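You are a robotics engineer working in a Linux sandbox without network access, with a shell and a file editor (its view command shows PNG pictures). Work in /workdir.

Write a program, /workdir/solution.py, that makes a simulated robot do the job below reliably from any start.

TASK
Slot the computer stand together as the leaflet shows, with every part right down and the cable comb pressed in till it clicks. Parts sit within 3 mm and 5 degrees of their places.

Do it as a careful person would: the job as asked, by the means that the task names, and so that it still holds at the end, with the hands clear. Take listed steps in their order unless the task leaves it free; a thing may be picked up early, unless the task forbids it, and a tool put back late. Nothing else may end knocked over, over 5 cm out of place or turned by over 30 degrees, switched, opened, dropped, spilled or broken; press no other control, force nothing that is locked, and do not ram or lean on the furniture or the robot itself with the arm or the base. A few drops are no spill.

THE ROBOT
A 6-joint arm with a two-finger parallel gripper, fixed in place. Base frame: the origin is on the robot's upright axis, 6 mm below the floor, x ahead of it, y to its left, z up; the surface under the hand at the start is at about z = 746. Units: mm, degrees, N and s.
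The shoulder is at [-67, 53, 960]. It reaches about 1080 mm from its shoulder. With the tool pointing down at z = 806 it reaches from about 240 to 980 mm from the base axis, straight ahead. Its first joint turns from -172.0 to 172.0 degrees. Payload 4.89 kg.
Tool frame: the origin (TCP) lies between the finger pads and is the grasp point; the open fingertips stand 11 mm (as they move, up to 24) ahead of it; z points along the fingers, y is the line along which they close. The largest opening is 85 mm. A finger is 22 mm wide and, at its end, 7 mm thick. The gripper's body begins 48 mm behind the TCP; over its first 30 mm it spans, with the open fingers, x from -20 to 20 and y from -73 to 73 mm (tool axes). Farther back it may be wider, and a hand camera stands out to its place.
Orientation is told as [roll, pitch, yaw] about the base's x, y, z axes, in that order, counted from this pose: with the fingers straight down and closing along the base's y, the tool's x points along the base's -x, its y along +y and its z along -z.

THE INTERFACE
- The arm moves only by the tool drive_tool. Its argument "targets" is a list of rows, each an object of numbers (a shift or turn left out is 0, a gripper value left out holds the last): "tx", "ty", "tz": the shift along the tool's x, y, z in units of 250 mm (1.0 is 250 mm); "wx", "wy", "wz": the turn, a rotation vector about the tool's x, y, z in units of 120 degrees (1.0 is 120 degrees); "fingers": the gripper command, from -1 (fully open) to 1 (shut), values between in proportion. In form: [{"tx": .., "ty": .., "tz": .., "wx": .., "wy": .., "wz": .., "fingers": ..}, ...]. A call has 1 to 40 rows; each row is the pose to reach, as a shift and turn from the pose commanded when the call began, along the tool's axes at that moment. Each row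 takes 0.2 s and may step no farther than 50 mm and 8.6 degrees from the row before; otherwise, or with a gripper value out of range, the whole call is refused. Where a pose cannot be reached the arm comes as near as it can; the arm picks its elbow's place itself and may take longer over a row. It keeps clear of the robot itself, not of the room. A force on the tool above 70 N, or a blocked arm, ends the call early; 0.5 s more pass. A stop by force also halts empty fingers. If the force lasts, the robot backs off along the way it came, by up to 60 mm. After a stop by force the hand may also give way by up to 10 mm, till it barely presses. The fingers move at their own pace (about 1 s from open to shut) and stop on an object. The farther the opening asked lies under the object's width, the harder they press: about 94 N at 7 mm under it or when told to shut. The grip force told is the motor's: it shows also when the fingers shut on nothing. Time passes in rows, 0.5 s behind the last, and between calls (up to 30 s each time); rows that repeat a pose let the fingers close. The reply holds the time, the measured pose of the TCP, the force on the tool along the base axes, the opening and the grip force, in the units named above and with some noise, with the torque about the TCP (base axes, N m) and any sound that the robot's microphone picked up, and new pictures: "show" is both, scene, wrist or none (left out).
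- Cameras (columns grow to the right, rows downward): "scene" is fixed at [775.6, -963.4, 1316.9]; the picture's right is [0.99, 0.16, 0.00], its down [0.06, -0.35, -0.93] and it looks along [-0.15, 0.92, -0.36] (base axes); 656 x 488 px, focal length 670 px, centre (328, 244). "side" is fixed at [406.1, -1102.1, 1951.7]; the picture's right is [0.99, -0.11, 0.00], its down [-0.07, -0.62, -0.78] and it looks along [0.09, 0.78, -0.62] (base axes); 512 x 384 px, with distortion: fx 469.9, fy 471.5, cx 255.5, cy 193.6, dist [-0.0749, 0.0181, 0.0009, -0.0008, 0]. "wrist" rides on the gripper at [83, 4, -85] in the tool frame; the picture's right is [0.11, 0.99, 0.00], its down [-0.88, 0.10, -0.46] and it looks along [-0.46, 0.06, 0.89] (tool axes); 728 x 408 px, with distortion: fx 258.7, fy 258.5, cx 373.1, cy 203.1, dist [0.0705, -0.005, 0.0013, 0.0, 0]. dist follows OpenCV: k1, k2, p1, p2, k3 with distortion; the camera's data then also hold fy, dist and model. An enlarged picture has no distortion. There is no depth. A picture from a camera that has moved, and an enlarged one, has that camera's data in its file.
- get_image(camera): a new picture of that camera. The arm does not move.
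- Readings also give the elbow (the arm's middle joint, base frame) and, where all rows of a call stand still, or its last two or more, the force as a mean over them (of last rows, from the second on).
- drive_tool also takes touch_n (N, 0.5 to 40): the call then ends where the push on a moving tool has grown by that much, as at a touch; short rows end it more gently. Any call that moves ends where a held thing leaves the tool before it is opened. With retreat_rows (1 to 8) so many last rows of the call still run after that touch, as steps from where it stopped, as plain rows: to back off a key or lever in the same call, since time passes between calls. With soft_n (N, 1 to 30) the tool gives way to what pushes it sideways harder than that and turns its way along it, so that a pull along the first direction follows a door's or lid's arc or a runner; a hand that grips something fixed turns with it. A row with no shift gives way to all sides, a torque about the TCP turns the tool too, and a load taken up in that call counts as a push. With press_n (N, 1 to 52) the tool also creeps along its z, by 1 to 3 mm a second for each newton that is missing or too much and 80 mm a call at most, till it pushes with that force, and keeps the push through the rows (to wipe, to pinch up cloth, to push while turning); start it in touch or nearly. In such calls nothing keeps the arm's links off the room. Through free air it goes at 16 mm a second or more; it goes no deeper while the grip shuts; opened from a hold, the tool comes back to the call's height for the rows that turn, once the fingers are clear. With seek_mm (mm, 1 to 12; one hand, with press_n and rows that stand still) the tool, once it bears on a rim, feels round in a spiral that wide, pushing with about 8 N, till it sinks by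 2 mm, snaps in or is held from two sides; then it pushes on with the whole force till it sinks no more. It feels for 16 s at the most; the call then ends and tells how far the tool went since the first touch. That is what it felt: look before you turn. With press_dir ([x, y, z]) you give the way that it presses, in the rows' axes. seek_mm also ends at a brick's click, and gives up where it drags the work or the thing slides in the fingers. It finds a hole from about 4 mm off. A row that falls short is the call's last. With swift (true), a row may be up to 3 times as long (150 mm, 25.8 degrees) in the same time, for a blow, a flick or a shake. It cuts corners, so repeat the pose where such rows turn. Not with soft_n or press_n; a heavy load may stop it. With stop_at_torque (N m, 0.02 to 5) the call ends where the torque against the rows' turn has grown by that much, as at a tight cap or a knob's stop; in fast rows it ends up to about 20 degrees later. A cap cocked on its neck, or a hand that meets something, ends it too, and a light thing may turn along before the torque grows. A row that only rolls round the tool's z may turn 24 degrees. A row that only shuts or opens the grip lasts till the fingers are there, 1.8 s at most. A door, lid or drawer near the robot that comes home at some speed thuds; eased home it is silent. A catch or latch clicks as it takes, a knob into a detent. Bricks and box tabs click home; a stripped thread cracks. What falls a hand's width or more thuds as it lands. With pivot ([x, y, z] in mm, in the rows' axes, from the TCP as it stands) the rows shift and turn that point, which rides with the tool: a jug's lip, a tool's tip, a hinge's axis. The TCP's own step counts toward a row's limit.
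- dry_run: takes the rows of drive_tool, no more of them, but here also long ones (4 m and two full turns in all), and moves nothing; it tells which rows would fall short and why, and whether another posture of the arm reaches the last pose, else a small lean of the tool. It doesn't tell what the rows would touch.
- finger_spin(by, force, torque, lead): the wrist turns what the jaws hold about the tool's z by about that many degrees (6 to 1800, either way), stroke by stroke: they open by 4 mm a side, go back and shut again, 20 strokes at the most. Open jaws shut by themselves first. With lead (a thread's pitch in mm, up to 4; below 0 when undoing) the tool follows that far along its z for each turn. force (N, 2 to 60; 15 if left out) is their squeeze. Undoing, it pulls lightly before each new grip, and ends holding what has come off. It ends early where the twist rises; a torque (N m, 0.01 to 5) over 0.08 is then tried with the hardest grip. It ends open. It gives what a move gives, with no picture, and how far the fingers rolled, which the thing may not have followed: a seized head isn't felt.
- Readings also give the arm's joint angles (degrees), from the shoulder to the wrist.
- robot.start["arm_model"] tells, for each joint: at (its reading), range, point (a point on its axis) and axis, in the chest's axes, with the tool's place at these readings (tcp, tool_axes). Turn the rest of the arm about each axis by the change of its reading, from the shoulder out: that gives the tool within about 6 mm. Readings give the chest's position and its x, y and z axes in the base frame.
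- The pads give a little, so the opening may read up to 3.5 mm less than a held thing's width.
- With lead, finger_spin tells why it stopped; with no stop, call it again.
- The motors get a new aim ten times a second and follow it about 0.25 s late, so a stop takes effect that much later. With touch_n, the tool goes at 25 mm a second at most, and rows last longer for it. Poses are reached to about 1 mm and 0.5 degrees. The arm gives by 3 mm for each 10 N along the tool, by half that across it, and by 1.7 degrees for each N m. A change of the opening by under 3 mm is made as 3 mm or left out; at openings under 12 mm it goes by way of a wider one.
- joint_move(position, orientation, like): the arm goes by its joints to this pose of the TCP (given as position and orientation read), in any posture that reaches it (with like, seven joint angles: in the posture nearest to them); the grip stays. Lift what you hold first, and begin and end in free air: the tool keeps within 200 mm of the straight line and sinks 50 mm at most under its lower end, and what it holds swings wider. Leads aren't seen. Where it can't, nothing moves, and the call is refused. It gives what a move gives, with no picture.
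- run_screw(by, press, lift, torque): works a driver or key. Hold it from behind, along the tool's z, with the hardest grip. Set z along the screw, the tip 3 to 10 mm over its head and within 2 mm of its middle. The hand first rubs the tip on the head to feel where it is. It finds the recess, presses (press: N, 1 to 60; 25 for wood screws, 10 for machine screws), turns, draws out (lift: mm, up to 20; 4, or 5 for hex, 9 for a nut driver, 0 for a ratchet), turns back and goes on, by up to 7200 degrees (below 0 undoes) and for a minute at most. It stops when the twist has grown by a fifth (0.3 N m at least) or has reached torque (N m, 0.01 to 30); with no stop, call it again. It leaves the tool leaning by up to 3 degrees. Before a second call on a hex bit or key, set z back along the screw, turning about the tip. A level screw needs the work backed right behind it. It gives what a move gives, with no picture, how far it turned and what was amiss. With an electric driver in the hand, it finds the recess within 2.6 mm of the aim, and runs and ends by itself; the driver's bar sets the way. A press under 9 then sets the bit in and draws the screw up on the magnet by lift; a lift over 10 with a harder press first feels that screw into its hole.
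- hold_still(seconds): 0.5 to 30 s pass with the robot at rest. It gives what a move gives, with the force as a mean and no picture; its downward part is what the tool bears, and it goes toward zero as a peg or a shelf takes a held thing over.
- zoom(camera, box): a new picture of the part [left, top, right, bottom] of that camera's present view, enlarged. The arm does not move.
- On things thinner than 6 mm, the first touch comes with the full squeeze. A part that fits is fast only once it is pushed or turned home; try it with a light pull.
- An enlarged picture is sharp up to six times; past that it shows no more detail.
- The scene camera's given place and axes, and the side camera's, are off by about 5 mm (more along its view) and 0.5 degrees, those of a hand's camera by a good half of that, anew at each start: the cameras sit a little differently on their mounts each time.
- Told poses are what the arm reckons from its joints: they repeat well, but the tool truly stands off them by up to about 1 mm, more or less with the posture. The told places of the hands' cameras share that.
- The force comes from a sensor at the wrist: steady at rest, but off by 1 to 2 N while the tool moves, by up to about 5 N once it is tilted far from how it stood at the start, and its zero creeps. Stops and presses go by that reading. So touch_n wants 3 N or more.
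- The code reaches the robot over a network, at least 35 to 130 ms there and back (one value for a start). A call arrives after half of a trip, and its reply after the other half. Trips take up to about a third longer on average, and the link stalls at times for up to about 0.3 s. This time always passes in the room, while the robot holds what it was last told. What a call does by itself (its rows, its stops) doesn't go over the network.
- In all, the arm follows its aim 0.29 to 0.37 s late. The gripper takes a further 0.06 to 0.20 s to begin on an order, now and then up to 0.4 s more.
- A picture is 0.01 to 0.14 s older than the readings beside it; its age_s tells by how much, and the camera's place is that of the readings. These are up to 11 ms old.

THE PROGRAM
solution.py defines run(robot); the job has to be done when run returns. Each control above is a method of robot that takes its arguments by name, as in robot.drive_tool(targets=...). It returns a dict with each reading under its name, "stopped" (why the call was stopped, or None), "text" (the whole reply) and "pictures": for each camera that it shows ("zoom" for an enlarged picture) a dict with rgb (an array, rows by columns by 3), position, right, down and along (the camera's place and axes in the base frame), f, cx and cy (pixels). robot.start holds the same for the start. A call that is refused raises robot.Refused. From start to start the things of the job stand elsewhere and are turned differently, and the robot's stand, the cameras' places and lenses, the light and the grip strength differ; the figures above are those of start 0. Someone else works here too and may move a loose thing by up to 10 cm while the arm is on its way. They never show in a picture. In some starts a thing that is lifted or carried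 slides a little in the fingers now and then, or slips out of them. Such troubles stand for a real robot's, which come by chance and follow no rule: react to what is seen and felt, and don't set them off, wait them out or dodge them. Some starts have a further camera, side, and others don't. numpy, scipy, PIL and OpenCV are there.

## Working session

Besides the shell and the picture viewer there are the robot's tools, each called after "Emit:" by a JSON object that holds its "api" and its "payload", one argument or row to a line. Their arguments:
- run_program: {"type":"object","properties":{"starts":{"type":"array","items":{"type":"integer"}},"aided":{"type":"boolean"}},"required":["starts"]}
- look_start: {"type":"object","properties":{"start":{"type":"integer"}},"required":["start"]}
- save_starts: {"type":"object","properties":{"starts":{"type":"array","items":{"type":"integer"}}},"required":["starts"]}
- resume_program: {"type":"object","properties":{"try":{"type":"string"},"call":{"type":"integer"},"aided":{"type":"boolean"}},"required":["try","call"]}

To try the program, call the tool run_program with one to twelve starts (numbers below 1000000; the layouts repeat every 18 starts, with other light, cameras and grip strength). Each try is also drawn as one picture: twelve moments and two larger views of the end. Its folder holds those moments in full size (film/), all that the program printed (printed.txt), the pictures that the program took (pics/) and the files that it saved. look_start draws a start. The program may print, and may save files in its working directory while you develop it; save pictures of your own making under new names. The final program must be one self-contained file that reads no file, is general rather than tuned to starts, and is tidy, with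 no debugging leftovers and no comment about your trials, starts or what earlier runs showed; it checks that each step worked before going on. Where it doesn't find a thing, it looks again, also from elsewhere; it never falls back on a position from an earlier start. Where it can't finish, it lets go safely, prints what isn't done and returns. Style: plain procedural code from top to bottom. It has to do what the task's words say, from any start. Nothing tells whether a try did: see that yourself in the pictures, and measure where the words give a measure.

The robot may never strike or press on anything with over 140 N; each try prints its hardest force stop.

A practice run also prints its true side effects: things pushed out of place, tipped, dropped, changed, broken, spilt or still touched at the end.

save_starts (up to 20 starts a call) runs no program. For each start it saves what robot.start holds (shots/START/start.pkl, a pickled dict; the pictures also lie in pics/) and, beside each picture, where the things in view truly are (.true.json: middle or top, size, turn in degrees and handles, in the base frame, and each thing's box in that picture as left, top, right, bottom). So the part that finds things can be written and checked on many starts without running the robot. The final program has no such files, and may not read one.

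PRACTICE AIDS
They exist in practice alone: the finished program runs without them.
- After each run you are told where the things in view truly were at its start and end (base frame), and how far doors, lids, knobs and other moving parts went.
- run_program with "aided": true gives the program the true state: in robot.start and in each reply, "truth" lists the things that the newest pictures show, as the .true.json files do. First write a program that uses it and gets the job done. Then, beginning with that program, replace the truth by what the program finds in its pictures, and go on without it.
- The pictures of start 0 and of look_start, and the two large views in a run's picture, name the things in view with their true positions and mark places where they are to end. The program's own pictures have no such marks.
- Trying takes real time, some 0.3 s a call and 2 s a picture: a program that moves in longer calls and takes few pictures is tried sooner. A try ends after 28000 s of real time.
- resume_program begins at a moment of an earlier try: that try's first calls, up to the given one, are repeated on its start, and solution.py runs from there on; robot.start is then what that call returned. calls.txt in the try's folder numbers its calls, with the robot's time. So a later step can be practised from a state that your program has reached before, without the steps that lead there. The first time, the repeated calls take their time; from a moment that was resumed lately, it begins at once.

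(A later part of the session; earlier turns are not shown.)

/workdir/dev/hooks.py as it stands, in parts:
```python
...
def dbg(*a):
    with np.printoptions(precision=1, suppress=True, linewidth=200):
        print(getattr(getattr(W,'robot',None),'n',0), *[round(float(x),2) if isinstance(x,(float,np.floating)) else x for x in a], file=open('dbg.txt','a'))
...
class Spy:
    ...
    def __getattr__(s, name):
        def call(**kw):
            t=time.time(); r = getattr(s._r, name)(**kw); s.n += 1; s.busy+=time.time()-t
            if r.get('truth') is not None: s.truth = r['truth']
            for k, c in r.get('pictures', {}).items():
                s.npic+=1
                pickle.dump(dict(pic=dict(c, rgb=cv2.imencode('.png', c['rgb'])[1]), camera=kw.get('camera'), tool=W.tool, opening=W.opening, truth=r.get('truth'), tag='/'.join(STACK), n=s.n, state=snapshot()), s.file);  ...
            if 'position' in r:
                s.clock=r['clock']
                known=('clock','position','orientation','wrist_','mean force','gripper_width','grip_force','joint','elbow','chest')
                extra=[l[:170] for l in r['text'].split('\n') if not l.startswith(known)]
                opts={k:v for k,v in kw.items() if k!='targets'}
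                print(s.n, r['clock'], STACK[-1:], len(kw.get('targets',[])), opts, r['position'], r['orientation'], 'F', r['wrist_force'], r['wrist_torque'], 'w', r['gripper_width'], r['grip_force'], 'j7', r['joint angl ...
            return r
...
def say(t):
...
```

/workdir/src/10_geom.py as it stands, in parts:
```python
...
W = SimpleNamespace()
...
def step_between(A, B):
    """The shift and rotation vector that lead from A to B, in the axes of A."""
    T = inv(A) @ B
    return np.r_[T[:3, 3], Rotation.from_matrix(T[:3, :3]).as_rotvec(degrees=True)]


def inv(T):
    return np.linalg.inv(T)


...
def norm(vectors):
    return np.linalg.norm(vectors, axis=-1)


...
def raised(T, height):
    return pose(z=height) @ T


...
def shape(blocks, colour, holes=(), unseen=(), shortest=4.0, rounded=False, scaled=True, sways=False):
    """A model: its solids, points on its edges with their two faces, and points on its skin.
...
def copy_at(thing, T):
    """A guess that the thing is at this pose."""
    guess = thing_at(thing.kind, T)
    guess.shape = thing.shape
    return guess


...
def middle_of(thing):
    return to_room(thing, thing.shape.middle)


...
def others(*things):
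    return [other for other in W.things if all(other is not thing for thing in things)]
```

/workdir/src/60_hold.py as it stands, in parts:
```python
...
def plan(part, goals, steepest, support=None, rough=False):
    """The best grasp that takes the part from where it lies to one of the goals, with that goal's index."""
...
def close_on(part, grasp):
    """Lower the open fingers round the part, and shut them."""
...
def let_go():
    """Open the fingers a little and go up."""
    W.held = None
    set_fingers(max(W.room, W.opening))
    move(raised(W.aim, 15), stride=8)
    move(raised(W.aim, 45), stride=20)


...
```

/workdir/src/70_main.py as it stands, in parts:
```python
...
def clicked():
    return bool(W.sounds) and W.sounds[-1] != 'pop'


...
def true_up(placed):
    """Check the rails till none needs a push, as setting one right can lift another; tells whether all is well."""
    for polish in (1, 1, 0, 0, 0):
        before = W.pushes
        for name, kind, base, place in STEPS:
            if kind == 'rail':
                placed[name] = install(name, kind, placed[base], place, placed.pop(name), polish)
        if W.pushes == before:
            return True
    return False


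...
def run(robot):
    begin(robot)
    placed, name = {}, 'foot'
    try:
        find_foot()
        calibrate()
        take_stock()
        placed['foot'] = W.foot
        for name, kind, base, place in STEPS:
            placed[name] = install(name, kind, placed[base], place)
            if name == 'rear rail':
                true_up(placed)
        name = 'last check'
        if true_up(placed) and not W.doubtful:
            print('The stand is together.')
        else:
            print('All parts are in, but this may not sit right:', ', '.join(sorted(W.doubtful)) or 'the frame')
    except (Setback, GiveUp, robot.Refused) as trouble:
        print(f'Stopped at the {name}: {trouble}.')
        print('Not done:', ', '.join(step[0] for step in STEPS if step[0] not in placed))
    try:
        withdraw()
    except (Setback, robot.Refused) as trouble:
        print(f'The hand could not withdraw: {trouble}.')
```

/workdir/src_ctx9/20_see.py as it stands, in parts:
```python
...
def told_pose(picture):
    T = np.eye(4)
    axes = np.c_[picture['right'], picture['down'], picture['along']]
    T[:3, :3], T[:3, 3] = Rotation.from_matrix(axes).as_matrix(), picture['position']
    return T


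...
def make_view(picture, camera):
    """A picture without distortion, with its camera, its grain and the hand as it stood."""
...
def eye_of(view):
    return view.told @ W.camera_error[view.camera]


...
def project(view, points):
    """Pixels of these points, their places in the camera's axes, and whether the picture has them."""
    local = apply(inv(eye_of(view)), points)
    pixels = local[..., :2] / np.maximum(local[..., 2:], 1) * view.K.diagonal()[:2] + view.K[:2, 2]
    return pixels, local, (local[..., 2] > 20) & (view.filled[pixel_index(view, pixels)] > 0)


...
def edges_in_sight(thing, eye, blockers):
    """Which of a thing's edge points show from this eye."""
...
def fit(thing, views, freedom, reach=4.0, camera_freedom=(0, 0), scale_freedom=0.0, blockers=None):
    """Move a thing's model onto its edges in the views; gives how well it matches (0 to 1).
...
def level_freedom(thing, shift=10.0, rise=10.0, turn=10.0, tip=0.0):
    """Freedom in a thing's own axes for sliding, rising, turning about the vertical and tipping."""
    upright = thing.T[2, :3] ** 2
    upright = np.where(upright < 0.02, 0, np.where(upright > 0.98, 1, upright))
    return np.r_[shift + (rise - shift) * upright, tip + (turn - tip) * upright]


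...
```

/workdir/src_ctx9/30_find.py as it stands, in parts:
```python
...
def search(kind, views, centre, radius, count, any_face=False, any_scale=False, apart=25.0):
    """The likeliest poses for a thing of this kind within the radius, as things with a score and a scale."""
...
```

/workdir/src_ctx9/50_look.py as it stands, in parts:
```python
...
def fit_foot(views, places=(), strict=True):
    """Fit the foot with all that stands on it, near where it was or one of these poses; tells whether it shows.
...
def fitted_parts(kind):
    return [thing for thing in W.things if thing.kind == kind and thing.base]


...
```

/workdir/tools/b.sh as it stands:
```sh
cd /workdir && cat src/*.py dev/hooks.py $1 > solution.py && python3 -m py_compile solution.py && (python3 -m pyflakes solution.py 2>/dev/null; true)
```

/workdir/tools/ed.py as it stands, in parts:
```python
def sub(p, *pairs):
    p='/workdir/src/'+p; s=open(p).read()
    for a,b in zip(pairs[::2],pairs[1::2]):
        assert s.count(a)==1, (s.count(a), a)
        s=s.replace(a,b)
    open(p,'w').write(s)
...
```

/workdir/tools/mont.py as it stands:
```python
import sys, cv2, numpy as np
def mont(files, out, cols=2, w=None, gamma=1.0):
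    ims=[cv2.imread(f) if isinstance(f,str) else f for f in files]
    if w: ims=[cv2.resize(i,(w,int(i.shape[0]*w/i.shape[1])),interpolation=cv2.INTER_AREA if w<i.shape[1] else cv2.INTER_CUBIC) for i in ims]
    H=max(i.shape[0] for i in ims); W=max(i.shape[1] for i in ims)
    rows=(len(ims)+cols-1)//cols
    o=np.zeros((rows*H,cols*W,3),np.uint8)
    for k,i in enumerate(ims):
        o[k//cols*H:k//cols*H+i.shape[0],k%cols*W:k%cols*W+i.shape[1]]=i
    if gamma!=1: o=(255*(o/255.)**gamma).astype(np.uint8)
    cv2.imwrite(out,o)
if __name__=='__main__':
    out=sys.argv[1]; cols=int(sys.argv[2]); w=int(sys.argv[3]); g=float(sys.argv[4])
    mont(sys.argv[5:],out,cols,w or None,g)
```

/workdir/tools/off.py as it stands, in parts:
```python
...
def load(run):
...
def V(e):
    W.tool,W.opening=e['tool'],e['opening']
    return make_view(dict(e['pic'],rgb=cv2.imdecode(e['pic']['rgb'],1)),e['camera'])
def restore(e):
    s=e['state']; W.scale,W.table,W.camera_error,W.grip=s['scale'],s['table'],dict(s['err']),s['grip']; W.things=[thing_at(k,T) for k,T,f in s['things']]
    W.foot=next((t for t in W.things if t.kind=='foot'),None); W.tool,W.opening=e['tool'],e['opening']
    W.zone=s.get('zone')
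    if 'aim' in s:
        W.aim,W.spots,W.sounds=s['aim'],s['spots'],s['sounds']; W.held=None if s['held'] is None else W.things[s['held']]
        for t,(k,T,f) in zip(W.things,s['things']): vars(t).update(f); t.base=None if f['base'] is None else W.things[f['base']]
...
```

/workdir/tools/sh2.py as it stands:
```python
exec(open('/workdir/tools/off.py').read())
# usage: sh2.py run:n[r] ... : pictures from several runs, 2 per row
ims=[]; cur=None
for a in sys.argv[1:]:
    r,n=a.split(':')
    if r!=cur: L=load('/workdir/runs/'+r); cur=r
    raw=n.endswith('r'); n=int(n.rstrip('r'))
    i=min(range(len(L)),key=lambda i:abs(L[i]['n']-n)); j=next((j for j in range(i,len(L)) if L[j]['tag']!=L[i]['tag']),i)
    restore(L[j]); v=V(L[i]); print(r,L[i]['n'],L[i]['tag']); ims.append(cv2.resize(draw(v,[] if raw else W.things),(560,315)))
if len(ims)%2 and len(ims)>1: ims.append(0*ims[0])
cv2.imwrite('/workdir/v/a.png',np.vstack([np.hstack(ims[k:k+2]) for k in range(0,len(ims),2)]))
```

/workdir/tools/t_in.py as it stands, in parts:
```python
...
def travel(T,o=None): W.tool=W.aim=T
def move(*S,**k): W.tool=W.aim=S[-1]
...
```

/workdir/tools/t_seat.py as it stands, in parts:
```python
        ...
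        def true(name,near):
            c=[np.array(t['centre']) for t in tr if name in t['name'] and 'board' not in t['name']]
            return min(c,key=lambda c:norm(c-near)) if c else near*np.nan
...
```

```bash
cd /workdir; python3 - <<'E'
import glob,json,numpy as np,cv2
d='runs/061_start214'; ims=[]
for f in sorted(glob.glob(d+'/pics/*_zoom.json')):
    n=int(f.split('/')[-1][:3])
    if n<470: continue
    c=json.load(open(f)); im=cv2.imread(f[:-4]+'png'); p=np.array([686,378,858.])-c['position']; z=p@c['along']
    u,v=c['cx']+c['f']*(p@c['right'])/z,c['cy']+c['f']*(p@c['down'])/z
    if 0<u<im.shape[1] and 0<v<im.shape[0]:
        r=c['f']*42/z; t=cv2.resize(cv2.getRectSubPix(im,(int(2*r),int(2*r)),(u,v)),(300,300)); t=(255*(t/255.)**0.6).astype(np.uint8)
        cv2.putText(t,str(n),(5,20),0,0.7,(0,0,255),2); ims.append(t); print(n,np.round(-p),end='; ')
ims+=[ims[0]*0]*(-len(ims)%4); cv2.imwrite('v/a.png',np.vstack([np.hstack(ims[k:k+4]) for k in range(0,len(ims),4)]))
E
echo; awk '$1>=470{printf "%s%s ", ($1%10==0? "["$1"]":""), substr($4,1,1)}' runs/061_start214/calls.txt
```

```text
534 [-39.  60. 136.]; 536 [-39.  61. 136.]; 549 [-49. -18. 194.]; 552 [ 31.  42. 195.]; 571 [-104.  149.  135.]; 590 [-153.   92.  159.]; 600 [-180.  127.  139.]; 614 [-135.   87.  183.]; 619 [-46. 153. 183.]; 
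[470]d z g d z g d z d z [480]d d z d d d d d d d [490]g z z z d d d d d d [500]d d d d d z g d z g [510]d z d z d d z d d d [520]d d d d g z z z d d [530]d d d d d d d d d z [540]g d z g d z z g d z [550]g d g z z d g z z d [560]z z g d z z g d z z [570]g d z z g d 
```

View /workdir/v/a.png

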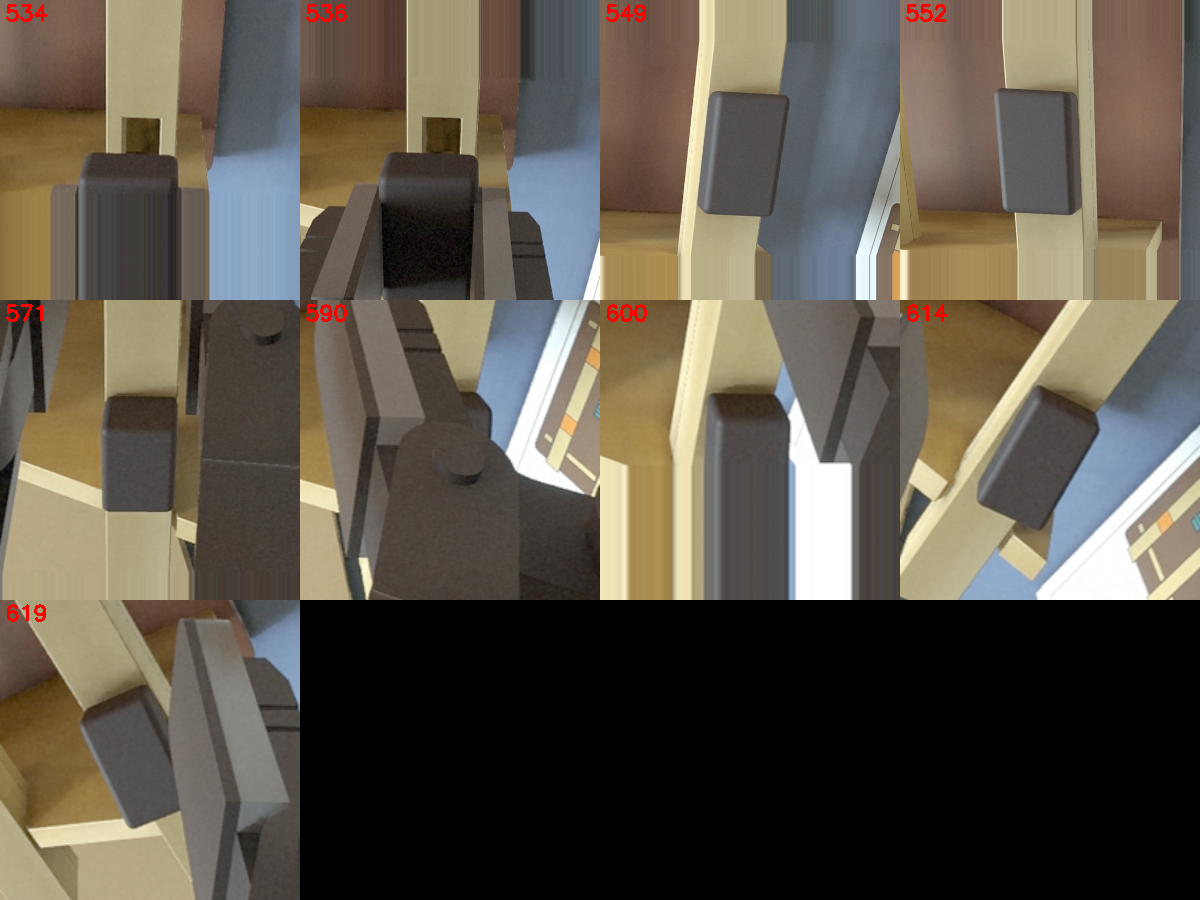

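```bash
cd /workdir && cat > tools/t_214.py <<'E'
exec(open('/workdir/tools/off.py').read())
import json
L=load('runs/060_start160'); restore(L[-1]); d='runs/061_start214/pics/'
def pic(n):
    f=glob.glob(d+f'{n:03d}_*.json'); f=[x for x in f if 'wrist' in x or 'zoom' in x][0]; c=json.load(open(f)); c['rgb']=cv2.imread(f[:-4]+'png')[...,::-1]; return c
W.camera_error['wrist']=np.eye(4)
def view(n):
    c=pic(n); W.tool=told_pose(c)@inv(W.mount); W.opening=50; return make_view(c,'wrist')
zs=sorted(int(f.split('/')[-1][:3]) for f in glob.glob(d+'*_zoom.json')); cal=[view(n) for n in zs[:12] if n<36]
keep=W.things; W.things=[W.foot]; W.foot.T[:2,3]=598,379
for reach in (10,5,2): fit(W.foot,cal,level_freedom(W.foot),reach,(4,0.5),0.05)
print(len(cal),W.foot.match,W.scale,W.foot.T[:3,3],step_between(np.eye(4),W.camera_error['wrist']))
W.things=keep
for k in ('comb','cheek','rail','stop','pad'):
    for t in fitted_parts(k): t.T=t.base.T@t.seat
part=min(fitted_parts('pad'),key=lambda t:norm(t.T[:2,3]-(686,378))); W.things=others(*[t for t in fitted_parts('pad') if t is not part])
for ns in ([549,550,552,553],[571,614,619]):
    views=[view(n) for n in ns]
    if ns[0]==549: print(fit_foot(views),W.foot.T[:3,3])
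    goal=part.base.T@part.seat
    for h in (0,2,4,6,9):
        g=copy_at(part,raised(goal,h)); fit(g,views,(3,3,6,0,0,3),4,blockers=others(part)); print(h,step_between(goal,g.T),round(g.match,2))
E
python3 tools/t_214.py
```

```text
12 0.863952432937454 1.0080986098940847 [598.3  379.37 748.66] [ 1.03  1.53  1.69  0.06  0.38 -0.14]
True [599.33 379.13 748.61]
0 [-0.26 -0.18 -0.73  0.   -0.    0.02] 0.96
2 [-0.26 -0.18 -0.71  0.   -0.    0.02] 0.96
4 [-0.26 -0.18 -0.7   0.   -0.    0.02] 0.96
6 [-0.26 -0.18 -0.69  0.   -0.    0.02] 0.96
9 [-0.26 -0.18 -0.68  0.   -0.    0.02] 0.96
0 [-2.51  0.12  0.33 -0.   -0.   -0.92] 0.62
2 [ 0.07  0.47  2.84 -0.    0.    1.1 ] 0.46
4 [ 0.07  0.49  2.84 -0.    0.    1.09] 0.46
6 [ 0.19  0.42  2.75  0.   -0.    1.58] 0.5
9 [ 4.    0.5   6.07 -0.    0.    1.26] 0.36
```

```bash
cd /workdir && sed -i '/^for ns in/,$d' tools/t_214.py && cat >> tools/t_214.py <<'E'
fit_foot([view(n) for n in (549,550,552,553)]); goal=part.base.T@part.seat; ims=[]
for n in sorted(int(f.split('/')[-1][:3]) for f in glob.glob(d+'*_wrist.json')+glob.glob(d+'*_zoom.json')):
    if n<549: continue
    v=view(n); px,loc,there=project(v,goal[:3,3])
    if not there or len(edges_in_sight(part,eye_of(v)[:3,3],[v.hand]))<25: continue
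    G=[]
    for h in (0,2.5,5,7.5):
        g=copy_at(part,raised(goal,h)); fit(g,[v],(0.3,0.3,6,0,0,1),2,blockers=others(part)); G.append(g)
    g=max(G,key=lambda g:g.match); print(n,step_between(goal,g.T)[:3].round(1),round(g.match,2),end='; ')
    c=pic(n); r=v.K[0,0]*45/loc[2]; t=cv2.resize(cv2.getRectSubPix(v.rgb,(int(2*r),int(2*r)),tuple(map(float,px))),(200,200),interpolation=cv2.INTER_CUBIC).clip(0,255); t=(255*(t[...,::-1]/255.)**0.6).astype(np.uint8).copy(); cv2.putText(t,str(n),(5,20),0,0.7,(0,0,255),2); ims.append(t)
ims+=[ims[0]*0]*(-len(ims)%6); cv2.imwrite('v/a.png',np.vstack([np.hstack(ims[k:k+6]) for k in range(0,len(ims),6)]))
E
python3 tools/t_214.py; echo; ls runs/061_start214/pics | grep png | awk -F_ '$1>=549{printf "%s%s ",$1,substr($2,1,1)}'; awk '$1>=494&&$1<=506||$1>=526&&$1<=540{printf "%s:%s%s ",$1,$2,substr($4,1,1)}' runs/061_start214/calls.txt
```

```text
12 0.863952432937454 1.0080986098940847 [598.3  379.37 748.66] [ 1.03  1.53  1.69  0.06  0.38 -0.14]
549 [-0.1 -0.1 -1.2] 0.93; 550 [-0.1 -0.  -0.7] 0.93; 552 [-0.3 -0.2 -0.9] 0.93; 553 [-0.2 -0.1  0.1] 0.91; 569 [ 0.   0.  -1.5] 0.79; 571 [ 0.   0.  -1.3] 0.9; 585 [-0.   0.   1.5] 0.36; 588 [0.  0.  1.9] 0.53; 595 [ 0.  -0.   1.8] 0.36; 612 [-0.   0.   9.8] 0.3; 619 [ 0.  -0.   2.9] 0.41; 620 [0.  0.  1.9] 0.49; 
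549z 550w 552z 553w 555z 557z 560z 569w 570z 571z 572z 584z 585w 587z 588w 590z 591z 592w 594z 595w 598w 599z 600z 602w 603z 604z 606z 607z 608w 610z 611z 612w 614z 615z 616w 618z 619z 620w 494:715.7d 495:717.2d 496:719.4d 497:720.2d 498:721.4d 499:722.5d 500:723.8d 501:725.1d 502:726.2d 503:727.5d 504:730.5d 505:730.7z 506:730.8g 526:766.8z 527:767.2z 528:768.1d 529:769.6d 530:771.7d 531:772.6d 532:773.8d 533:774.9d 534:776.2d 535:777.5d 536:778.6d 537:779.9d 538:782.8d 539:782.9z 540:783.0g 
```

View /workdir/v/a.png

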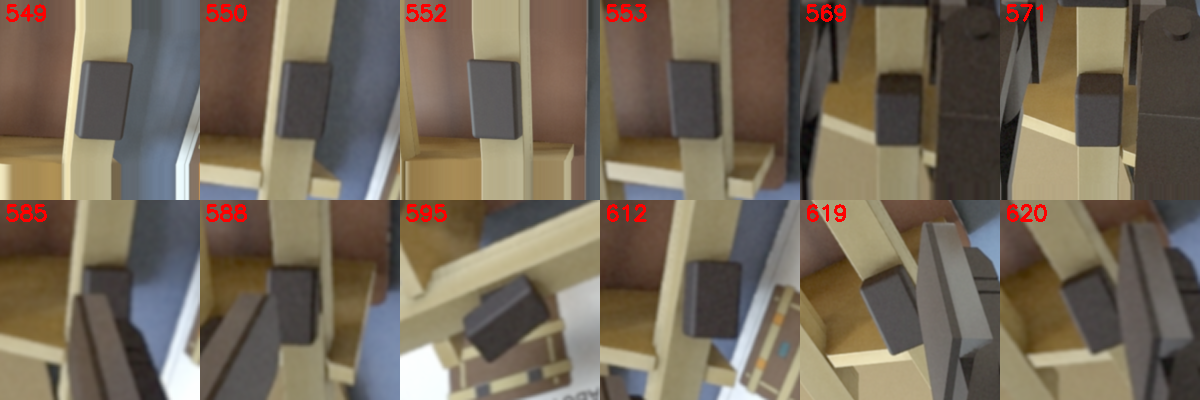

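```bash
cd /workdir && grep -ho "heard[^]]*" runs/05*/moves.txt runs/060*/moves.txt | sed 's/[0-9.]\+//g' | cut -c1-70 | sort | uniq -c | sort -rn | head; grep -c "heard.*pop" runs/05*/moves.txt runs/060*/moves.txt | grep -v ":0"; python3 - <<'E'
exec(open('tools/ed.py').read())
sub('70_main.py',
'''    """Check the rails till none needs a push, as setting one right can lift another; tells whether all is well."""
''','''    """Check the rails and what they bear till none needs a push, since a push on one can lift another.

    Tells whether all is well.
    """
''',
"""            if kind == 'rail':
                placed[name] =""","""            if name in placed and kind in ('rail', 'stop', 'pad'):
                placed[name] =""",
"""        if true_up(placed) and not W.doubtful:
            print('The stand is together.')
        else:
            print('All parts are in, but this may not sit right:', ', '.join(sorted(W.doubtful)) or 'the frame')
""","""        if not true_up(placed):
            W.doubtful.add('frame')
        if not clicked():
            W.doubtful.add('cable comb')
        if W.doubtful:
            print('All parts are in, but these may not sit right:', ', '.join(sorted(W.doubtful)))
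        else:
            print('The stand is together.')
""")
E
sh tools/b.sh; grep -h "press_on \(pad\|stop\)\|straighten \(pad\|stop\)" -B3 -A3 runs/0[56]*/dbg.txt | grep -v fit_foot | cut -c1-150 | head -24
```

```text
     52 heard: snap'
     12 heard: thud'
      3 heard: thud', 'stopped in row : the held thing left the tool; the comm
      1 heard: thud, thud, thud, thud'
      1 heard: snap', 'hardest press of base, trunk or arm so far:  N', 'stops
737   offset_of pad(560,500,870 l0 s0.00 m0.86 true-0+0-0) -> [ 3.9  0.   0.  -0.   0.   0.2]
737     plan pad(560,500,870 l0 s0.00 m0.86 true-0+0-0) -> grasp at <0,-0,32.8> w21 o37 tw0 #0
749     push <564,498,902.0> 42 -> True height 0.1
752   straighten pad(560,500,870 l0 s0.00 m0.86 true+4-3-0)
758   offset_of pad(564,498,870 l0 s0.00 m0.86 true+0-1-0) -> [-0.3  0.1  0.  -0.   0.  -0.1]
758 install first pad -> pad(564,498,870 l0 s0.00 m0.86 true+0-1-0) 5s
--
417   offset_of stop(682,286,830 l0 s0.00 m0.86 true-0-1-1) -> [ 2.3  0.2  0.2  0.  -0.   0.2]
417     plan stop(682,286,830 l0 s0.00 m0.86 true-0-1-1) -> grasp at <-0,0,36.6> w21 o37 tw0 #0
429     push <680,287,855.8> 42 -> True height 0.1
432   straighten stop(682,286,830 l0 s0.00 m0.86 true-1+0-1)
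438   offset_of stop(682,285,830 l0 s0.00 m0.86 true-1+1-1) -> [-0.5 -0.2  0.   0.  -0.   0. ]
438 install first stop -> stop(682,285,830 l0 s0.00 m0.86 true-1+1-1) 4s
--
544   offset_of pad(716,346,861 l0 s0.00 m0.86 true+0+2+0) -> [ 2.1 -0.2  0.  -0.  -0.  -0.3]
544     plan pad(716,346,861 l0 s0.00 m0.86 true+0+2+0) -> grasp at <0,-0,31.9> w19 o35 tw0 #0
556     push <716,344,891.6> 42 -> True height -0.3
559   straighten pad(716,346,861 l0 s0.00 m0.86 true+0+1+0)
565   offset_of pad(716,344,861 l0 s0.00 m0.86 true-0+3+0) -> [ 0.3  0.   0.  -0.   0.   0.2]
565 install second pad -> pad(716,344,861 l0 s0.00 m0.86 true-0+3+0) 5s
--
478   offset_of stop(555,356,814 l0 s0.60 m0.90 true+0+0+0) -> [-3.  -0.  -0.   0.   0.   0.1]
478     plan stop(555,356,814 l0 s0.60 m0.90 true+0+0+0) -> grasp at <0,-0,35.7> w20 o36 tw0 #0
490     push <556,353,839.3> 42 -> True height -0.6
```

```bash
cd /workdir && cat > dev/lift.py <<'E'


# ======== development: pull a seated small part up, to practise the last check
import os
_n=int(os.getcwd().split('start')[-1]); _true_up=true_up
def true_up(placed):
    if 'second pad' in placed and _n!=214:
        for name in (('first pad','second stop') if _n%2 else ('second pad','first stop')):
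            part=placed[name]; grasp=plan(part,[part.base.T@part.seat],25,part.base); W.room=grasp.opening
            travel(raised(part.T@grasp.G,45),grasp.opening); close_on(part,grasp)
            move(raised(W.aim,4+_n%4),stride=2); move(W.aim); let_go(); W.robot.get_image(camera='scene'); dbg('!! LIFTED',say(part))
    return _true_up(placed)
E
sh tools/b.sh dev/lift.py
```

```text
(no output)
```

Emit:
{"api": "run_program", "payload": {
  "starts": [214,170,171,173],
  "aided": true
}}

```text
start 214: the program ran to its end; ended at 786 s after 553 calls; force stops 0; side effects: none; picture: runs/062_start214/film.png
truly, at the start (base frame, mm): stand foot middle [598.0, 379.0, 740.0], turned -53.0 degrees; side cheek middle [373.0, 692.0, 796.0], turned -75.0 degrees; side cheek middle [386.0, 643.0, 796.0], turned -75.0 degrees; slotted rail middle [725.0, 116.0, 751.0], turned -125.0 degrees; plain rail middle [772.0, 98.0, 751.0], turned -122.0 degrees; slotted rail middle [656.0, 145.0, 751.0], turned -139.0 degrees; front stop middle [329.0, 783.0, 751.0], turned 111.0 degrees; front stop middle [414.0, 535.0, 757.0], turned 105.0 degrees; rest pad middle [401.0, 399.0, 742.0], turned -120.0 degrees; rest pad middle [399.0, 594.0, 748.0], turned 105.0 degrees; cable comb middle [472.0, 609.0, 757.0], turned 130.0 degrees; rail board middle [717.0, 116.0, 735.0], turned -40.0 degrees
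truly, at the end (base frame, mm): stand foot middle [598.0, 379.0, 740.0], turned -54.0 degrees; side cheek middle [655.0, 302.0, 797.0], turned -54.0 degrees; side cheek middle [541.0, 456.0, 797.0], turned -53.0 degrees; slotted rail middle [654.0, 420.0, 840.0], turned 127.0 degrees; plain rail middle [598.0, 379.0, 816.0], turned 127.0 degrees; slotted rail middle [543.0, 338.0, 793.0], turned 126.0 degrees; front stop middle [510.0, 383.0, 815.0], turned -54.0 degrees; front stop middle [576.0, 294.0, 815.0], turned -54.0 degrees; rest pad middle [687.0, 376.0, 853.0], turned 127.0 degrees; rest pad middle [620.0, 465.0, 853.0], turned -53.0 degrees; cable comb middle [570.0, 358.0, 751.0], turned -53.0 degrees; computer stand leaflet middle [833.0, 511.0, 864.0], turned -59.0 degrees; cheek rack middle [395.0, 608.0, 739.0], turned -75.0 degrees; rail board middle [717.0, 116.0, 735.0], turned -40.0 degrees
The stand is together.

start 170: the program ran to its end; ended at 1176 s after 790 calls; force stops 0; side effects: none; picture: runs/062_start170/film.png
truly, at the start (base frame, mm): stand foot middle [598.0, 347.0, 757.0], turned -58.0 degrees; side cheek middle [399.0, 628.0, 809.0], turned -63.0 degrees; side cheek middle [420.0, 586.0, 809.0], turned -63.0 degrees; slotted rail middle [779.0, 73.0, 769.0], turned -142.0 degrees; plain rail middle [726.0, 145.0, 769.0], turned 33.0 degrees; slotted rail middle [811.0, 39.0, 769.0], turned -148.0 degrees; front stop middle [353.0, 372.0, 768.0], turned 133.0 degrees; front stop middle [466.0, 493.0, 773.0], turned 117.0 degrees; rest pad middle [452.0, 223.0, 759.0], turned -98.0 degrees; rest pad middle [441.0, 543.0, 765.0], turned 117.0 degrees; cable comb middle [509.0, 387.0, 774.0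], turned -76.0 degrees; cheek rack middle [435.0, 556.0, 756.0], turned -63.0 degrees
truly, at the end (base frame, mm): stand foot middle [598.0, 348.0, 757.0], turned -58.0 degrees; side cheek middle [645.0, 272.0, 810.0], turned -58.0 degrees; side cheek middle [551.0, 424.0, 810.0], turned -58.0 degrees; slotted rail middle [544.0, 314.0, 807.0], turned -58.0 degrees; plain rail middle [598.0, 348.0, 829.0], turned -58.0 degrees; slotted rail middle [653.0, 382.0, 850.0], turned 122.0 degrees; front stop middle [516.0, 359.0, 828.0], turned 122.0 degrees; front stop middle [571.0, 270.0, 828.0], turned -58.0 degrees; rest pad middle [680.0, 338.0, 863.0], turned 122.0 degrees; rest pad middle [626.0, 426.0, 863.0], turned -58.0 degrees; cable comb middle [570.0, 330.0, 768.0], turned 122.0 degrees; cheek rack middle [435.0, 556.0, 756.0], turned -63.0 degrees; computer stand leaflet middle [824.0, 526.0, 881.0], turned -54.0 degrees
Setback at the middle rail: it slipped out of the fingers.
Setback at the rear rail: it has moved.
Setback at the rear rail: it slipped out of the fingers.
The stand is together.

start 171: the program ran to its end; ended at 2038 s after 1384 calls; force stops 0; side effects: none; picture: runs/062_start171/film.png
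truly, at the start (base frame, mm): stand foot middle [643.0, 499.0, 753.0], turned -19.0 degrees; side cheek middle [334.0, 714.0, 809.0], turned -25.0 degrees; side cheek middle [380.0, 693.0, 809.0], turned -25.0 degrees; slotted rail middle [875.0, 342.0, 764.0], turned 60.0 degrees; plain rail middle [933.0, 309.0, 764.0], turned -116.0 degrees; slotted rail middle [817.0, 380.0, 764.0], turned -115.0 degrees; front stop middle [215.0, 750.0, 764.0], turned 110.0 degrees; front stop middle [481.0, 646.0, 770.0], turned 157.0 degrees; rest pad middle [604.0, 336.0, 755.0], turned -30.0 degrees; rest pad middle [426.0, 672.0, 761.0], turned 155.0 degrees; cable comb middle [528.0, 470.0, 771.0], turned -7.0 degrees; rail board middle [881.0, 351.0, 748.0], turned -30.0 degrees
truly, at the end (base frame, mm): stand foot middle [646.0, 499.0, 753.0], turned -20.0 degrees; side cheek middle [736.0, 467.0, 810.0], turned -19.0 degrees; side cheek middle [555.0, 531.0, 810.0], turned -19.0 degrees; slotted rail middle [669.0, 564.0, 853.0], turned -19.0 degrees; plain rail middle [646.0, 499.0, 829.0], turned 161.0 degrees; slotted rail middle [623.0, 434.0, 806.0], turned 161.0 degrees; front stop middle [571.0, 453.0, 828.0], turned -20.0 degrees; front stop middle [675.0, 416.0, 828.0], turned 160.0 degrees; rest pad middle [721.0, 546.0, 866.0], turned -19.0 degrees; rest pad middle [616.0, 583.0, 866.0], turned 161.0 degrees; cable comb middle [634.0, 466.0, 764.0], turned -20.0 degrees; cheek rack middle [413.0, 678.0, 752.0], turned -25.0 degrees
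truly, parts that move: door lever turns from 0 (shut) to 40 (open) degrees: -0 at the start, -0 to -0 on the way, -0 at the end
Setback at the front rail: it slipped out of the fingers.
Setback at the front rail: it slipped out of the fingers.
Setback at the second pad: it slipped out of the fingers.
Setback at the second pad: it did not stay in its seat.
The stand is together.

start 173: the program ran to its end; ended at 1147 s after 778 calls; force stops 0; side effects: none; picture: runs/062_start173/film.png
truly, at the start (base frame, mm): stand foot middle [746.0, 286.0, 745.0], turned 34.0 degrees; side cheek middle [483.0, 622.0, 799.0], turned -54.0 degrees; side cheek middle [512.0, 582.0, 799.0], turned -54.0 degrees; slotted rail middle [929.0, 14.0, 757.0], turned -133.0 degrees; plain rail middle [861.0, 47.0, 757.0], turned -135.0 degrees; slotted rail middle [815.0, 112.0, 757.0], turned -137.0 degrees; front stop middle [474.0, 376.0, 756.0], turned -125.0 degrees; front stop middle [576.0, 495.0, 762.0], turned 126.0 degrees; rest pad middle [771.0, 706.0, 748.0], turned -158.0 degrees; rest pad middle [541.0, 542.0, 753.0], turned 126.0 degrees; cable comb middle [705.0, 507.0, 747.0], turned 66.0 degrees; cheek rack middle [532.0, 554.0, 745.0], turned -54.0 degrees
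truly, at the end (base frame, mm): stand foot middle [746.0, 286.0, 745.0], turned 34.0 degrees; side cheek middle [670.0, 234.0, 800.0], turned 34.0 degrees; side cheek middle [825.0, 338.0, 800.0], turned 34.0 degrees; slotted rail middle [710.0, 342.0, 842.0], turned -146.0 degrees; plain rail middle [747.0, 286.0, 820.0], turned -146.0 degrees; slotted rail middle [785.0, 231.0, 797.0], turned -146.0 degrees; front stop middle [740.0, 200.0, 818.0], turned -146.0 degrees; front stop middle [829.0, 261.0, 818.0], turned -146.0 degrees; rest pad middle [665.0, 312.0, 855.0], turned -146.0 degrees; rest pad middle [755.0, 372.0, 855.0], turned 34.0 degrees; cable comb middle [766.0, 257.0, 756.0], turned 34.0 degrees; cheek rack middle [532.0, 554.0, 745.0], turned -54.0 degrees
Setback at the rear rail: it has moved.
The stand is together.
```

```bash
cd /workdir; sh tools/rep.sh 062 | sed 's/.*TT| \(.*TT|\)/\1/' | cut -c1-900; grep -l "leant\|blocked" runs/062_*/moves.txt; grep -B9 -A8 "did not stay" runs/062_start171/dbg.txt | cut -c1-130
```

```text
== 062_start170
fs@613| ss@645| fp@679| sp@713| !!724 LIFTED pad(626,427,863 l0 s0.23 m0.79 true+0-1+0); !!735 LIFTED stop(571,270,827 l0 s0.00 m0.84 true-0-0+1); mr@750| fr@757| rr@764| fs@770| ss@776| fp@782| sp@788| TT|
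  790 VERDICT 10 worst 1.0 real 1095 robot 943 cpu 128 pics 352 clock 1175
== 062_start171
fs@672| f8.9 f8.6 f8.6 f8.5 ss@725| fp@757| !!769 measure_seat it slipped out of the fingers; f8.5 f3.0 P!2.7 P!2.7 P!1.7 sp@853| !!864 LIFTED pad(721,545,865 l0 s0.47 m0.80 true-5+2+1); !!875 LIFTED stop(569,452,827 l0 s0.00 m0.78 true-1+2+1); ~0.8/-4.5 ~-4.6/-0.3 mr@919| fr@926| off@933[1.1,-0.0,4.6,-0.0,2.9,0.1] PRESS_ON@960 ~-0.0/-3.5 ~-3.7/0.6 rr@1002| fs@1008| ss@1014| fp@1020| off@1026[-4.8,-0.4,0.0,0.0,-0.0,0.6] sp@1026| off@1034[-1.2,-0.5,4.4,0.0,-2.8,-0.1] PRESS_ON@1058 ~0.4/-2.7 ~-3.0/0.2 mr@1114| fr@1121| off@1128[-0.6,-0.1,3.5,0.0,-2.1,-0.1] PRESS_ON@1153 ~0.4/1.4 ~1.4/-0.0 rr@1202| fs@1208| ss@1214| FIND_FOOT_AGAIN@1234 fp@1240| !!1246 offset_of it did not stay in its seat; TURN_UP@1291 sp@1327| mr@1342| fr@1350| rr@1358| fs@1364| ss@1370| fp@1376| sp@1382| TT|
  1384 VERDICT 10 worst 1.7 real 2172 robot 1949 cpu 203 pics 572 clock 2038
== 062_start173
fs@600| ss@633| fp@666| sp@699| !!710 LIFTED pad(755,373,856 l0 s0.00 m0.83 true-0-1-1); !!721 LIFTED stop(741,201,818 l0 s0.64 m0.80 true-1-1-0); mr@738| fr@745| rr@752| fs@758| ss@764| fp@770| sp@776| TT|
  778 VERDICT 10 worst 1.7 real 1055 robot 917 cpu 113 pics 344 clock 1146
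== 062_start214
fs@393| ss@428| fp@462| sp@496| mr@511| fr@519| rr@527| fs@533| ss@539| fp@545| sp@551| TT|
  553 VERDICT 10 worst 1.7 real 729 robot 621 cpu 83 pics 257 clock 785
1214   install second stop -> stop(570,452,827 l0 s0.00 m0.78 true+1+1+1)
1220       fit_foot -> False foot(645,498,752 l0 s0.00 m0.72 h0.86 e0.50 true+1+1+1)
1228         fit_foot -> True foot(645,499,752 l0 s0.00 m0.78 h0.55 e0.91 true+1+0+1)
1234         fit_foot -> True foot(645,499,752 l0 s0.00 m0.85 h0.71 e0.83 true+1-0+1)
1234       find_foot_again 4s
1240     offset_of pad(721,545,865 l0 s0.47 m0.80 true+1+1+1) -> [ 0.3 -0.  -0.   0.   0.  -0.2] 5s
1240   install first pad -> pad(721,545,865 l0 s0.47 m0.80 true+1+1+1) 5s
1246       fit_foot -> True foot(645,498,752 l0 s0.00 m0.81 h0.59 e0.91 true+1+1+1)
1246       lose pad(616,582,867 l0 s0.31 m0.66 true+7-1+9)
1246       !! offset_of Setback it did not stay in its seat
1265         likeliest pad -> [pad(623,581,874 l180 s0.44 m0.00 true-0-0+2)] 8s
1269         measure pad(623,581,874 l180 s0.00 m0.86 true+0-0+2) -> True
1273       measure pad(623,581,874 l180 s0.00 m0.87 true+0-0+2) -> True
1273     plan pad(623,581,874 l180 s0.00 m0.87 true+0-0+2)
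1273       plan pad(623,581,874 l180 s0.00 m0.87 true+0-0+2) -> grasp at <-15,-0,-17.2> w20 o36 r0 #225
1275         still_there pad(623,581,874 l180 s0.00 m0.79 true-0+0+2) -> True
1284         measure_grip pad(311,636,810 l90 s0.00 m0.87 true+1+1+1) [-14.9   0.2 -17.4]
1291       set_down <313,636,779.5>
```

```bash
cd /workdir && awk '$1>=769&&$1<=853' runs/062_start171/dbg.txt | grep -v "fit_foot\|refit\|likeliest" | cut -c1-140 | tail -14; grep "offset_of pad" runs/062_start171/dbg.txt | cut -c1-130 | sed -n 3,4p; awk '$1>=1129&&$1<=1153' runs/062_start171/moves.txt | sed 's/{[^}]*}//; s/ j7.*\[\]//' | awk '{print $1,$5,$6,$7,$12,$13,$14}' | tr -d '[],' | paste - - | head -14; grep -n heard runs/062_start171/moves.txt | cut -c1-30
```

```text
797     measure pad(543,618,752 l50 s0.31 m0.61 true-8+4+10) -> True
797   plan pad(543,618,752 l50 s0.31 m0.61 true-8+4+10) -> grasp at <2,-0,29.2> w20 o36 r0 #1
800     still_there pad(543,619,752 l50 s0.31 m0.69 true-8+3+10) -> True
813       measure_grip pad(616,583,901 l0 s0.31 m0.74 true-0+0+11) [ 1.1  0.2 28.2]
815     feel_down -> 8.5
816     sticks -> False
822       measure_grip pad(615,582,899 l0 s0.31 m0.66 true-1+1+13) [ 1.1  0.1 29.1]
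824     feel_down -> 3.0
831     push <611,583,892.8> 42 -> False height 2.7
837     push <611,583,892.8> 42 -> False height 2.7
844     push <611,583,892.8> 42 -> False height 1.7
853   offset_of pad(614,584,865 l0 s0.31 m0.66 true+1+0+11) -> [-1.2 -1.3  0.   0.   0.  -0.1]
853 install second pad -> pad(614,584,865 l0 s0.31 m0.66 true+1+0+11) 14s
853   plan pad(721,545,865 l0 s0.47 m0.80 true-5+2+1) -> grasp at <0,-0,32.3> w20 o36 r0 #0
1020     offset_of pad(722,545,865 l0 s0.47 m0.80 true+0+1+1) -> [-1.2 -0.1  0.  -0.   0.  -0.1]
1026     offset_of pad(621,581,865 l0 s0.31 m0.66 true+1+1+11) -> [-4.8 -0.4  0.   0.  -0.   0.6]
1129 753.6 533.1 917.3 -1.4 0.3 0.0	1130 753.9 532.1 893.1 -0.6 -0.1 0.4
1131 754.1 532.9 890.3 -1.3 0.0 3.2	1132 754.1 532.5 887.8 0.9 -1.5 7.8
1133 754.0 532.5 887.8 1.6 -0.9 15.8	1134 754.0 532.4 887.7 0.3 -1.6 24.3
1135 753.9 532.4 887.7 -1.4 -2.7 32.4	1136 753.9 532.4 887.6 -2.7 -3.7 40.9
1137 752.4 532.9 887.5 -5.1 -1.8 44.6	1138 752.5 533.0 887.4 -9.7 -2.9 49.3
1139 752.8 532.9 887.4 -12.0 0.2 49.5	1140 753.3 532.6 887.3 -12.2 2.4 50.9
1141 754.2 532.3 887.4 -12.2 5.2 50.0	1142 753.6 532.3 887.5 -1.1 0.5 1.0
1143 753.5 532.1 927.5 -0.6 -0.3 -0.4	1144 583.2 594.4 918.3 -1.2 -0.1 -0.2
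1145 582.9 594.2 888.3 -0.7 0.2 0.3	1146 582.9 594.3 887.8 -0.9 -2.7 9.6
1147 582.7 594.4 887.8 -0.9 -2.6 18.7	1148 582.8 594.3 887.7 -2.6 -2.1 27.8
1149 582.9 594.4 887.7 -3.2 -4.6 35.3	1150 582.9 594.4 887.6 -3.3 -2.1 44.1
1151 582.9 594.4 887.6 -4.0 -2.4 47.5	1152 583.1 594.4 887.9 -1.1 0.2 1.0
1153 583.3 594.3 928.0 -0.9 -0.3 0.4	
35:67 147.2 ['push'] 2 {} [630
450:769 1149.7 ['measure_seat'
```

```bash
cd /workdir; python3 - <<'E'
import glob,re,numpy as np
R={}
for f in glob.glob('runs/05[3-9]*/dbg.txt')+glob.glob('runs/06*/dbg.txt'):
    for l in open(f):
        m=re.search(r'^(\d+) +measure (pad|stop|comb)\(.* l(\d+) .* m([\d.]+) true([+-]\d+)([+-]\d+)([+-]\d+)\) -> True',l)
        if m:
            e=np.linalg.norm([int(x) for x in m.groups()[4:]]); R.setdefault((m[2],e>4),[]).append((float(m[4]),f[5:8]+'/'+f[14:17]+':'+m[1]))
for k,v in sorted(R.items()):
    v.sort(); print(k[0],'WRONG' if k[1] else 'right',len(v),v[-9:] if k[1] else np.percentile([x for x,_ in v],[0,2,5,10,50]))
E
cat > tools/t_off.py <<'E'
exec(open('/workdir/tools/off.py').read())
import itertools
out=[]
for run in sys.argv[1:]:
    L=load(run)
    for tag,g in itertools.groupby(L,key=lambda e:e['tag']):
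        if not tag.endswith('offset_of'): continue
        g=list(g); k=0
        while k+4<=len(g):
            E=g[k:k+4]
            if [e['pic'].get('dist') is None for e in E]!=[True,False,True,False] or k and g[k-1]['pic'].get('dist') is None: k+=1; continue
            k+=4; restore(E[0]); views=[V(e) for e in E]; C=fitted_parts('pad')+fitted_parts('stop')+fitted_parts('comb')
            part=min(C,key=lambda t:norm(project(views[0],middle_of(t))[0]-np.array(views[0].rgb.shape[1::-1])/2)); fit_foot(views); goal=part.base.T@part.seat
            G=[copy_at(part,T) for T in (goal,part.T,raised(goal,4),raised(goal,9))]
            for x in G: fit(x,views,(3,3,6,0,0,3),4,blockers=others(part))
            b=max(G,key=lambda x:x.match); out.append((part.kind,round(float(b.match),2),run[5:8]+'/'+run[-3:]+':'+str(E[-1]['n'])))
for k in('pad','stop','comb'):
    v=sorted(o[1:] for o in out if o[0]==k); print(k,len(v),v[:7],v[len(v)//2][0])
E
export OMP_NUM_THREADS=1 OPENBLAS_NUM_THREADS=1; (timeout 560 python3 tools/t_off.py runs/062* runs/060*16[0-3] > v/a.txt 2>&1 & timeout 560 python3 tools/t_off.py runs/057*1[23]? runs/057*14[0-2] > v/b.txt 2>&1; wait); cat v/a.txt v/b.txt; python3 tools/sh2.py 062_start171:791 062_start171:793 062_start171:795 062_start171:797 2>&1 | tail -2; awk '$1>=769&&$1<=797' runs/062_start171/dbg.txt | cut -c1-230
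```

```text
comb right 80 [0.73   0.7458 0.75   0.78   0.88  ]
pad right 163 [0.71   0.7924 0.81   0.84   0.9   ]
pad WRONG 12 [(0.62, '058/151:754'), (0.63, '058/151:796'), (0.64, '058/151:828'), (0.66, '058/151:840'), (0.67, '062/171:793'), (0.68, '058/151:792'), (0.68, '058/151:926'), (0.74, '058/151:912'), (0.84, '058/151:847')]
stop right 129 [0.74   0.7556 0.774  0.8    0.87  ]
stop WRONG 2 [(0.7, '060/161:370'), (0.8, '060/163:463')]
pad 29 [(0.53, '062/171:1246'), (0.74, '060/163:610'), (0.81, '062/171:1026'), (0.84, '062/171:757'), (0.85, '060/163:577'), (0.85, '062/171:1020'), (0.85, '062/171:1240')] 0.9
stop 30 [(0.7, '060/162:412'), (0.71, '060/161:484'), (0.71, '060/162:379'), (0.72, '062/171:1364'), (0.77, '060/160:611'), (0.77, '062/171:1370'), (0.78, '060/160:664')] 0.84
comb 18 [(0.73, '060/160:82'), (0.73, '062/214:348'), (0.78, '062/171:78'), (0.78, '062/173:755'), (0.79, '060/161:82'), (0.79, '060/163:400'), (0.79, '062/170:552')] 0.81
pad 26 [(0.76, '057/137:487'), (0.76, '057/137:543'), (0.78, '057/137:520'), (0.78, '057/139:576'), (0.8, '057/137:587'), (0.81, '057/137:566'), (0.82, '057/142:470')] 0.9
stop 29 [(0.72, '057/134:460'), (0.72, '057/139:507'), (0.74, '057/142:404'), (0.77, '057/128:571'), (0.77, '057/142:436'), (0.78, '057/136:423'), (0.79, '057/134:492')] 0.84
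comb 14 [(0.71, '057/142:325'), (0.74, '057/137:377'), (0.78, '057/128:80'), (0.78, '057/138:564'), (0.79, '057/128:453'), (0.79, '057/139:79'), (0.81, '057/127:80')] 0.83
062_start171 795 install/fetch/measure
062_start171 797 install/fetch/measure
769       lose pad(519,628,897 l0 s0.50 m0.92 true+16-6-134)
769       !! measure_seat Setback it slipped out of the fingers
788       likeliest pad -> [pad(539,619,756 l50 s0.23 m0.00 true-4+3+6)] 8s
793       measure pad(537,620,752 l0 s0.00 m0.67 true-2+2+10) -> True
797     measure pad(543,618,752 l50 s0.31 m0.61 true-8+4+10) -> True
797   plan pad(543,618,752 l50 s0.31 m0.61 true-8+4+10) -> grasp at <2,-0,29.2> w20 o36 r0 #1
```

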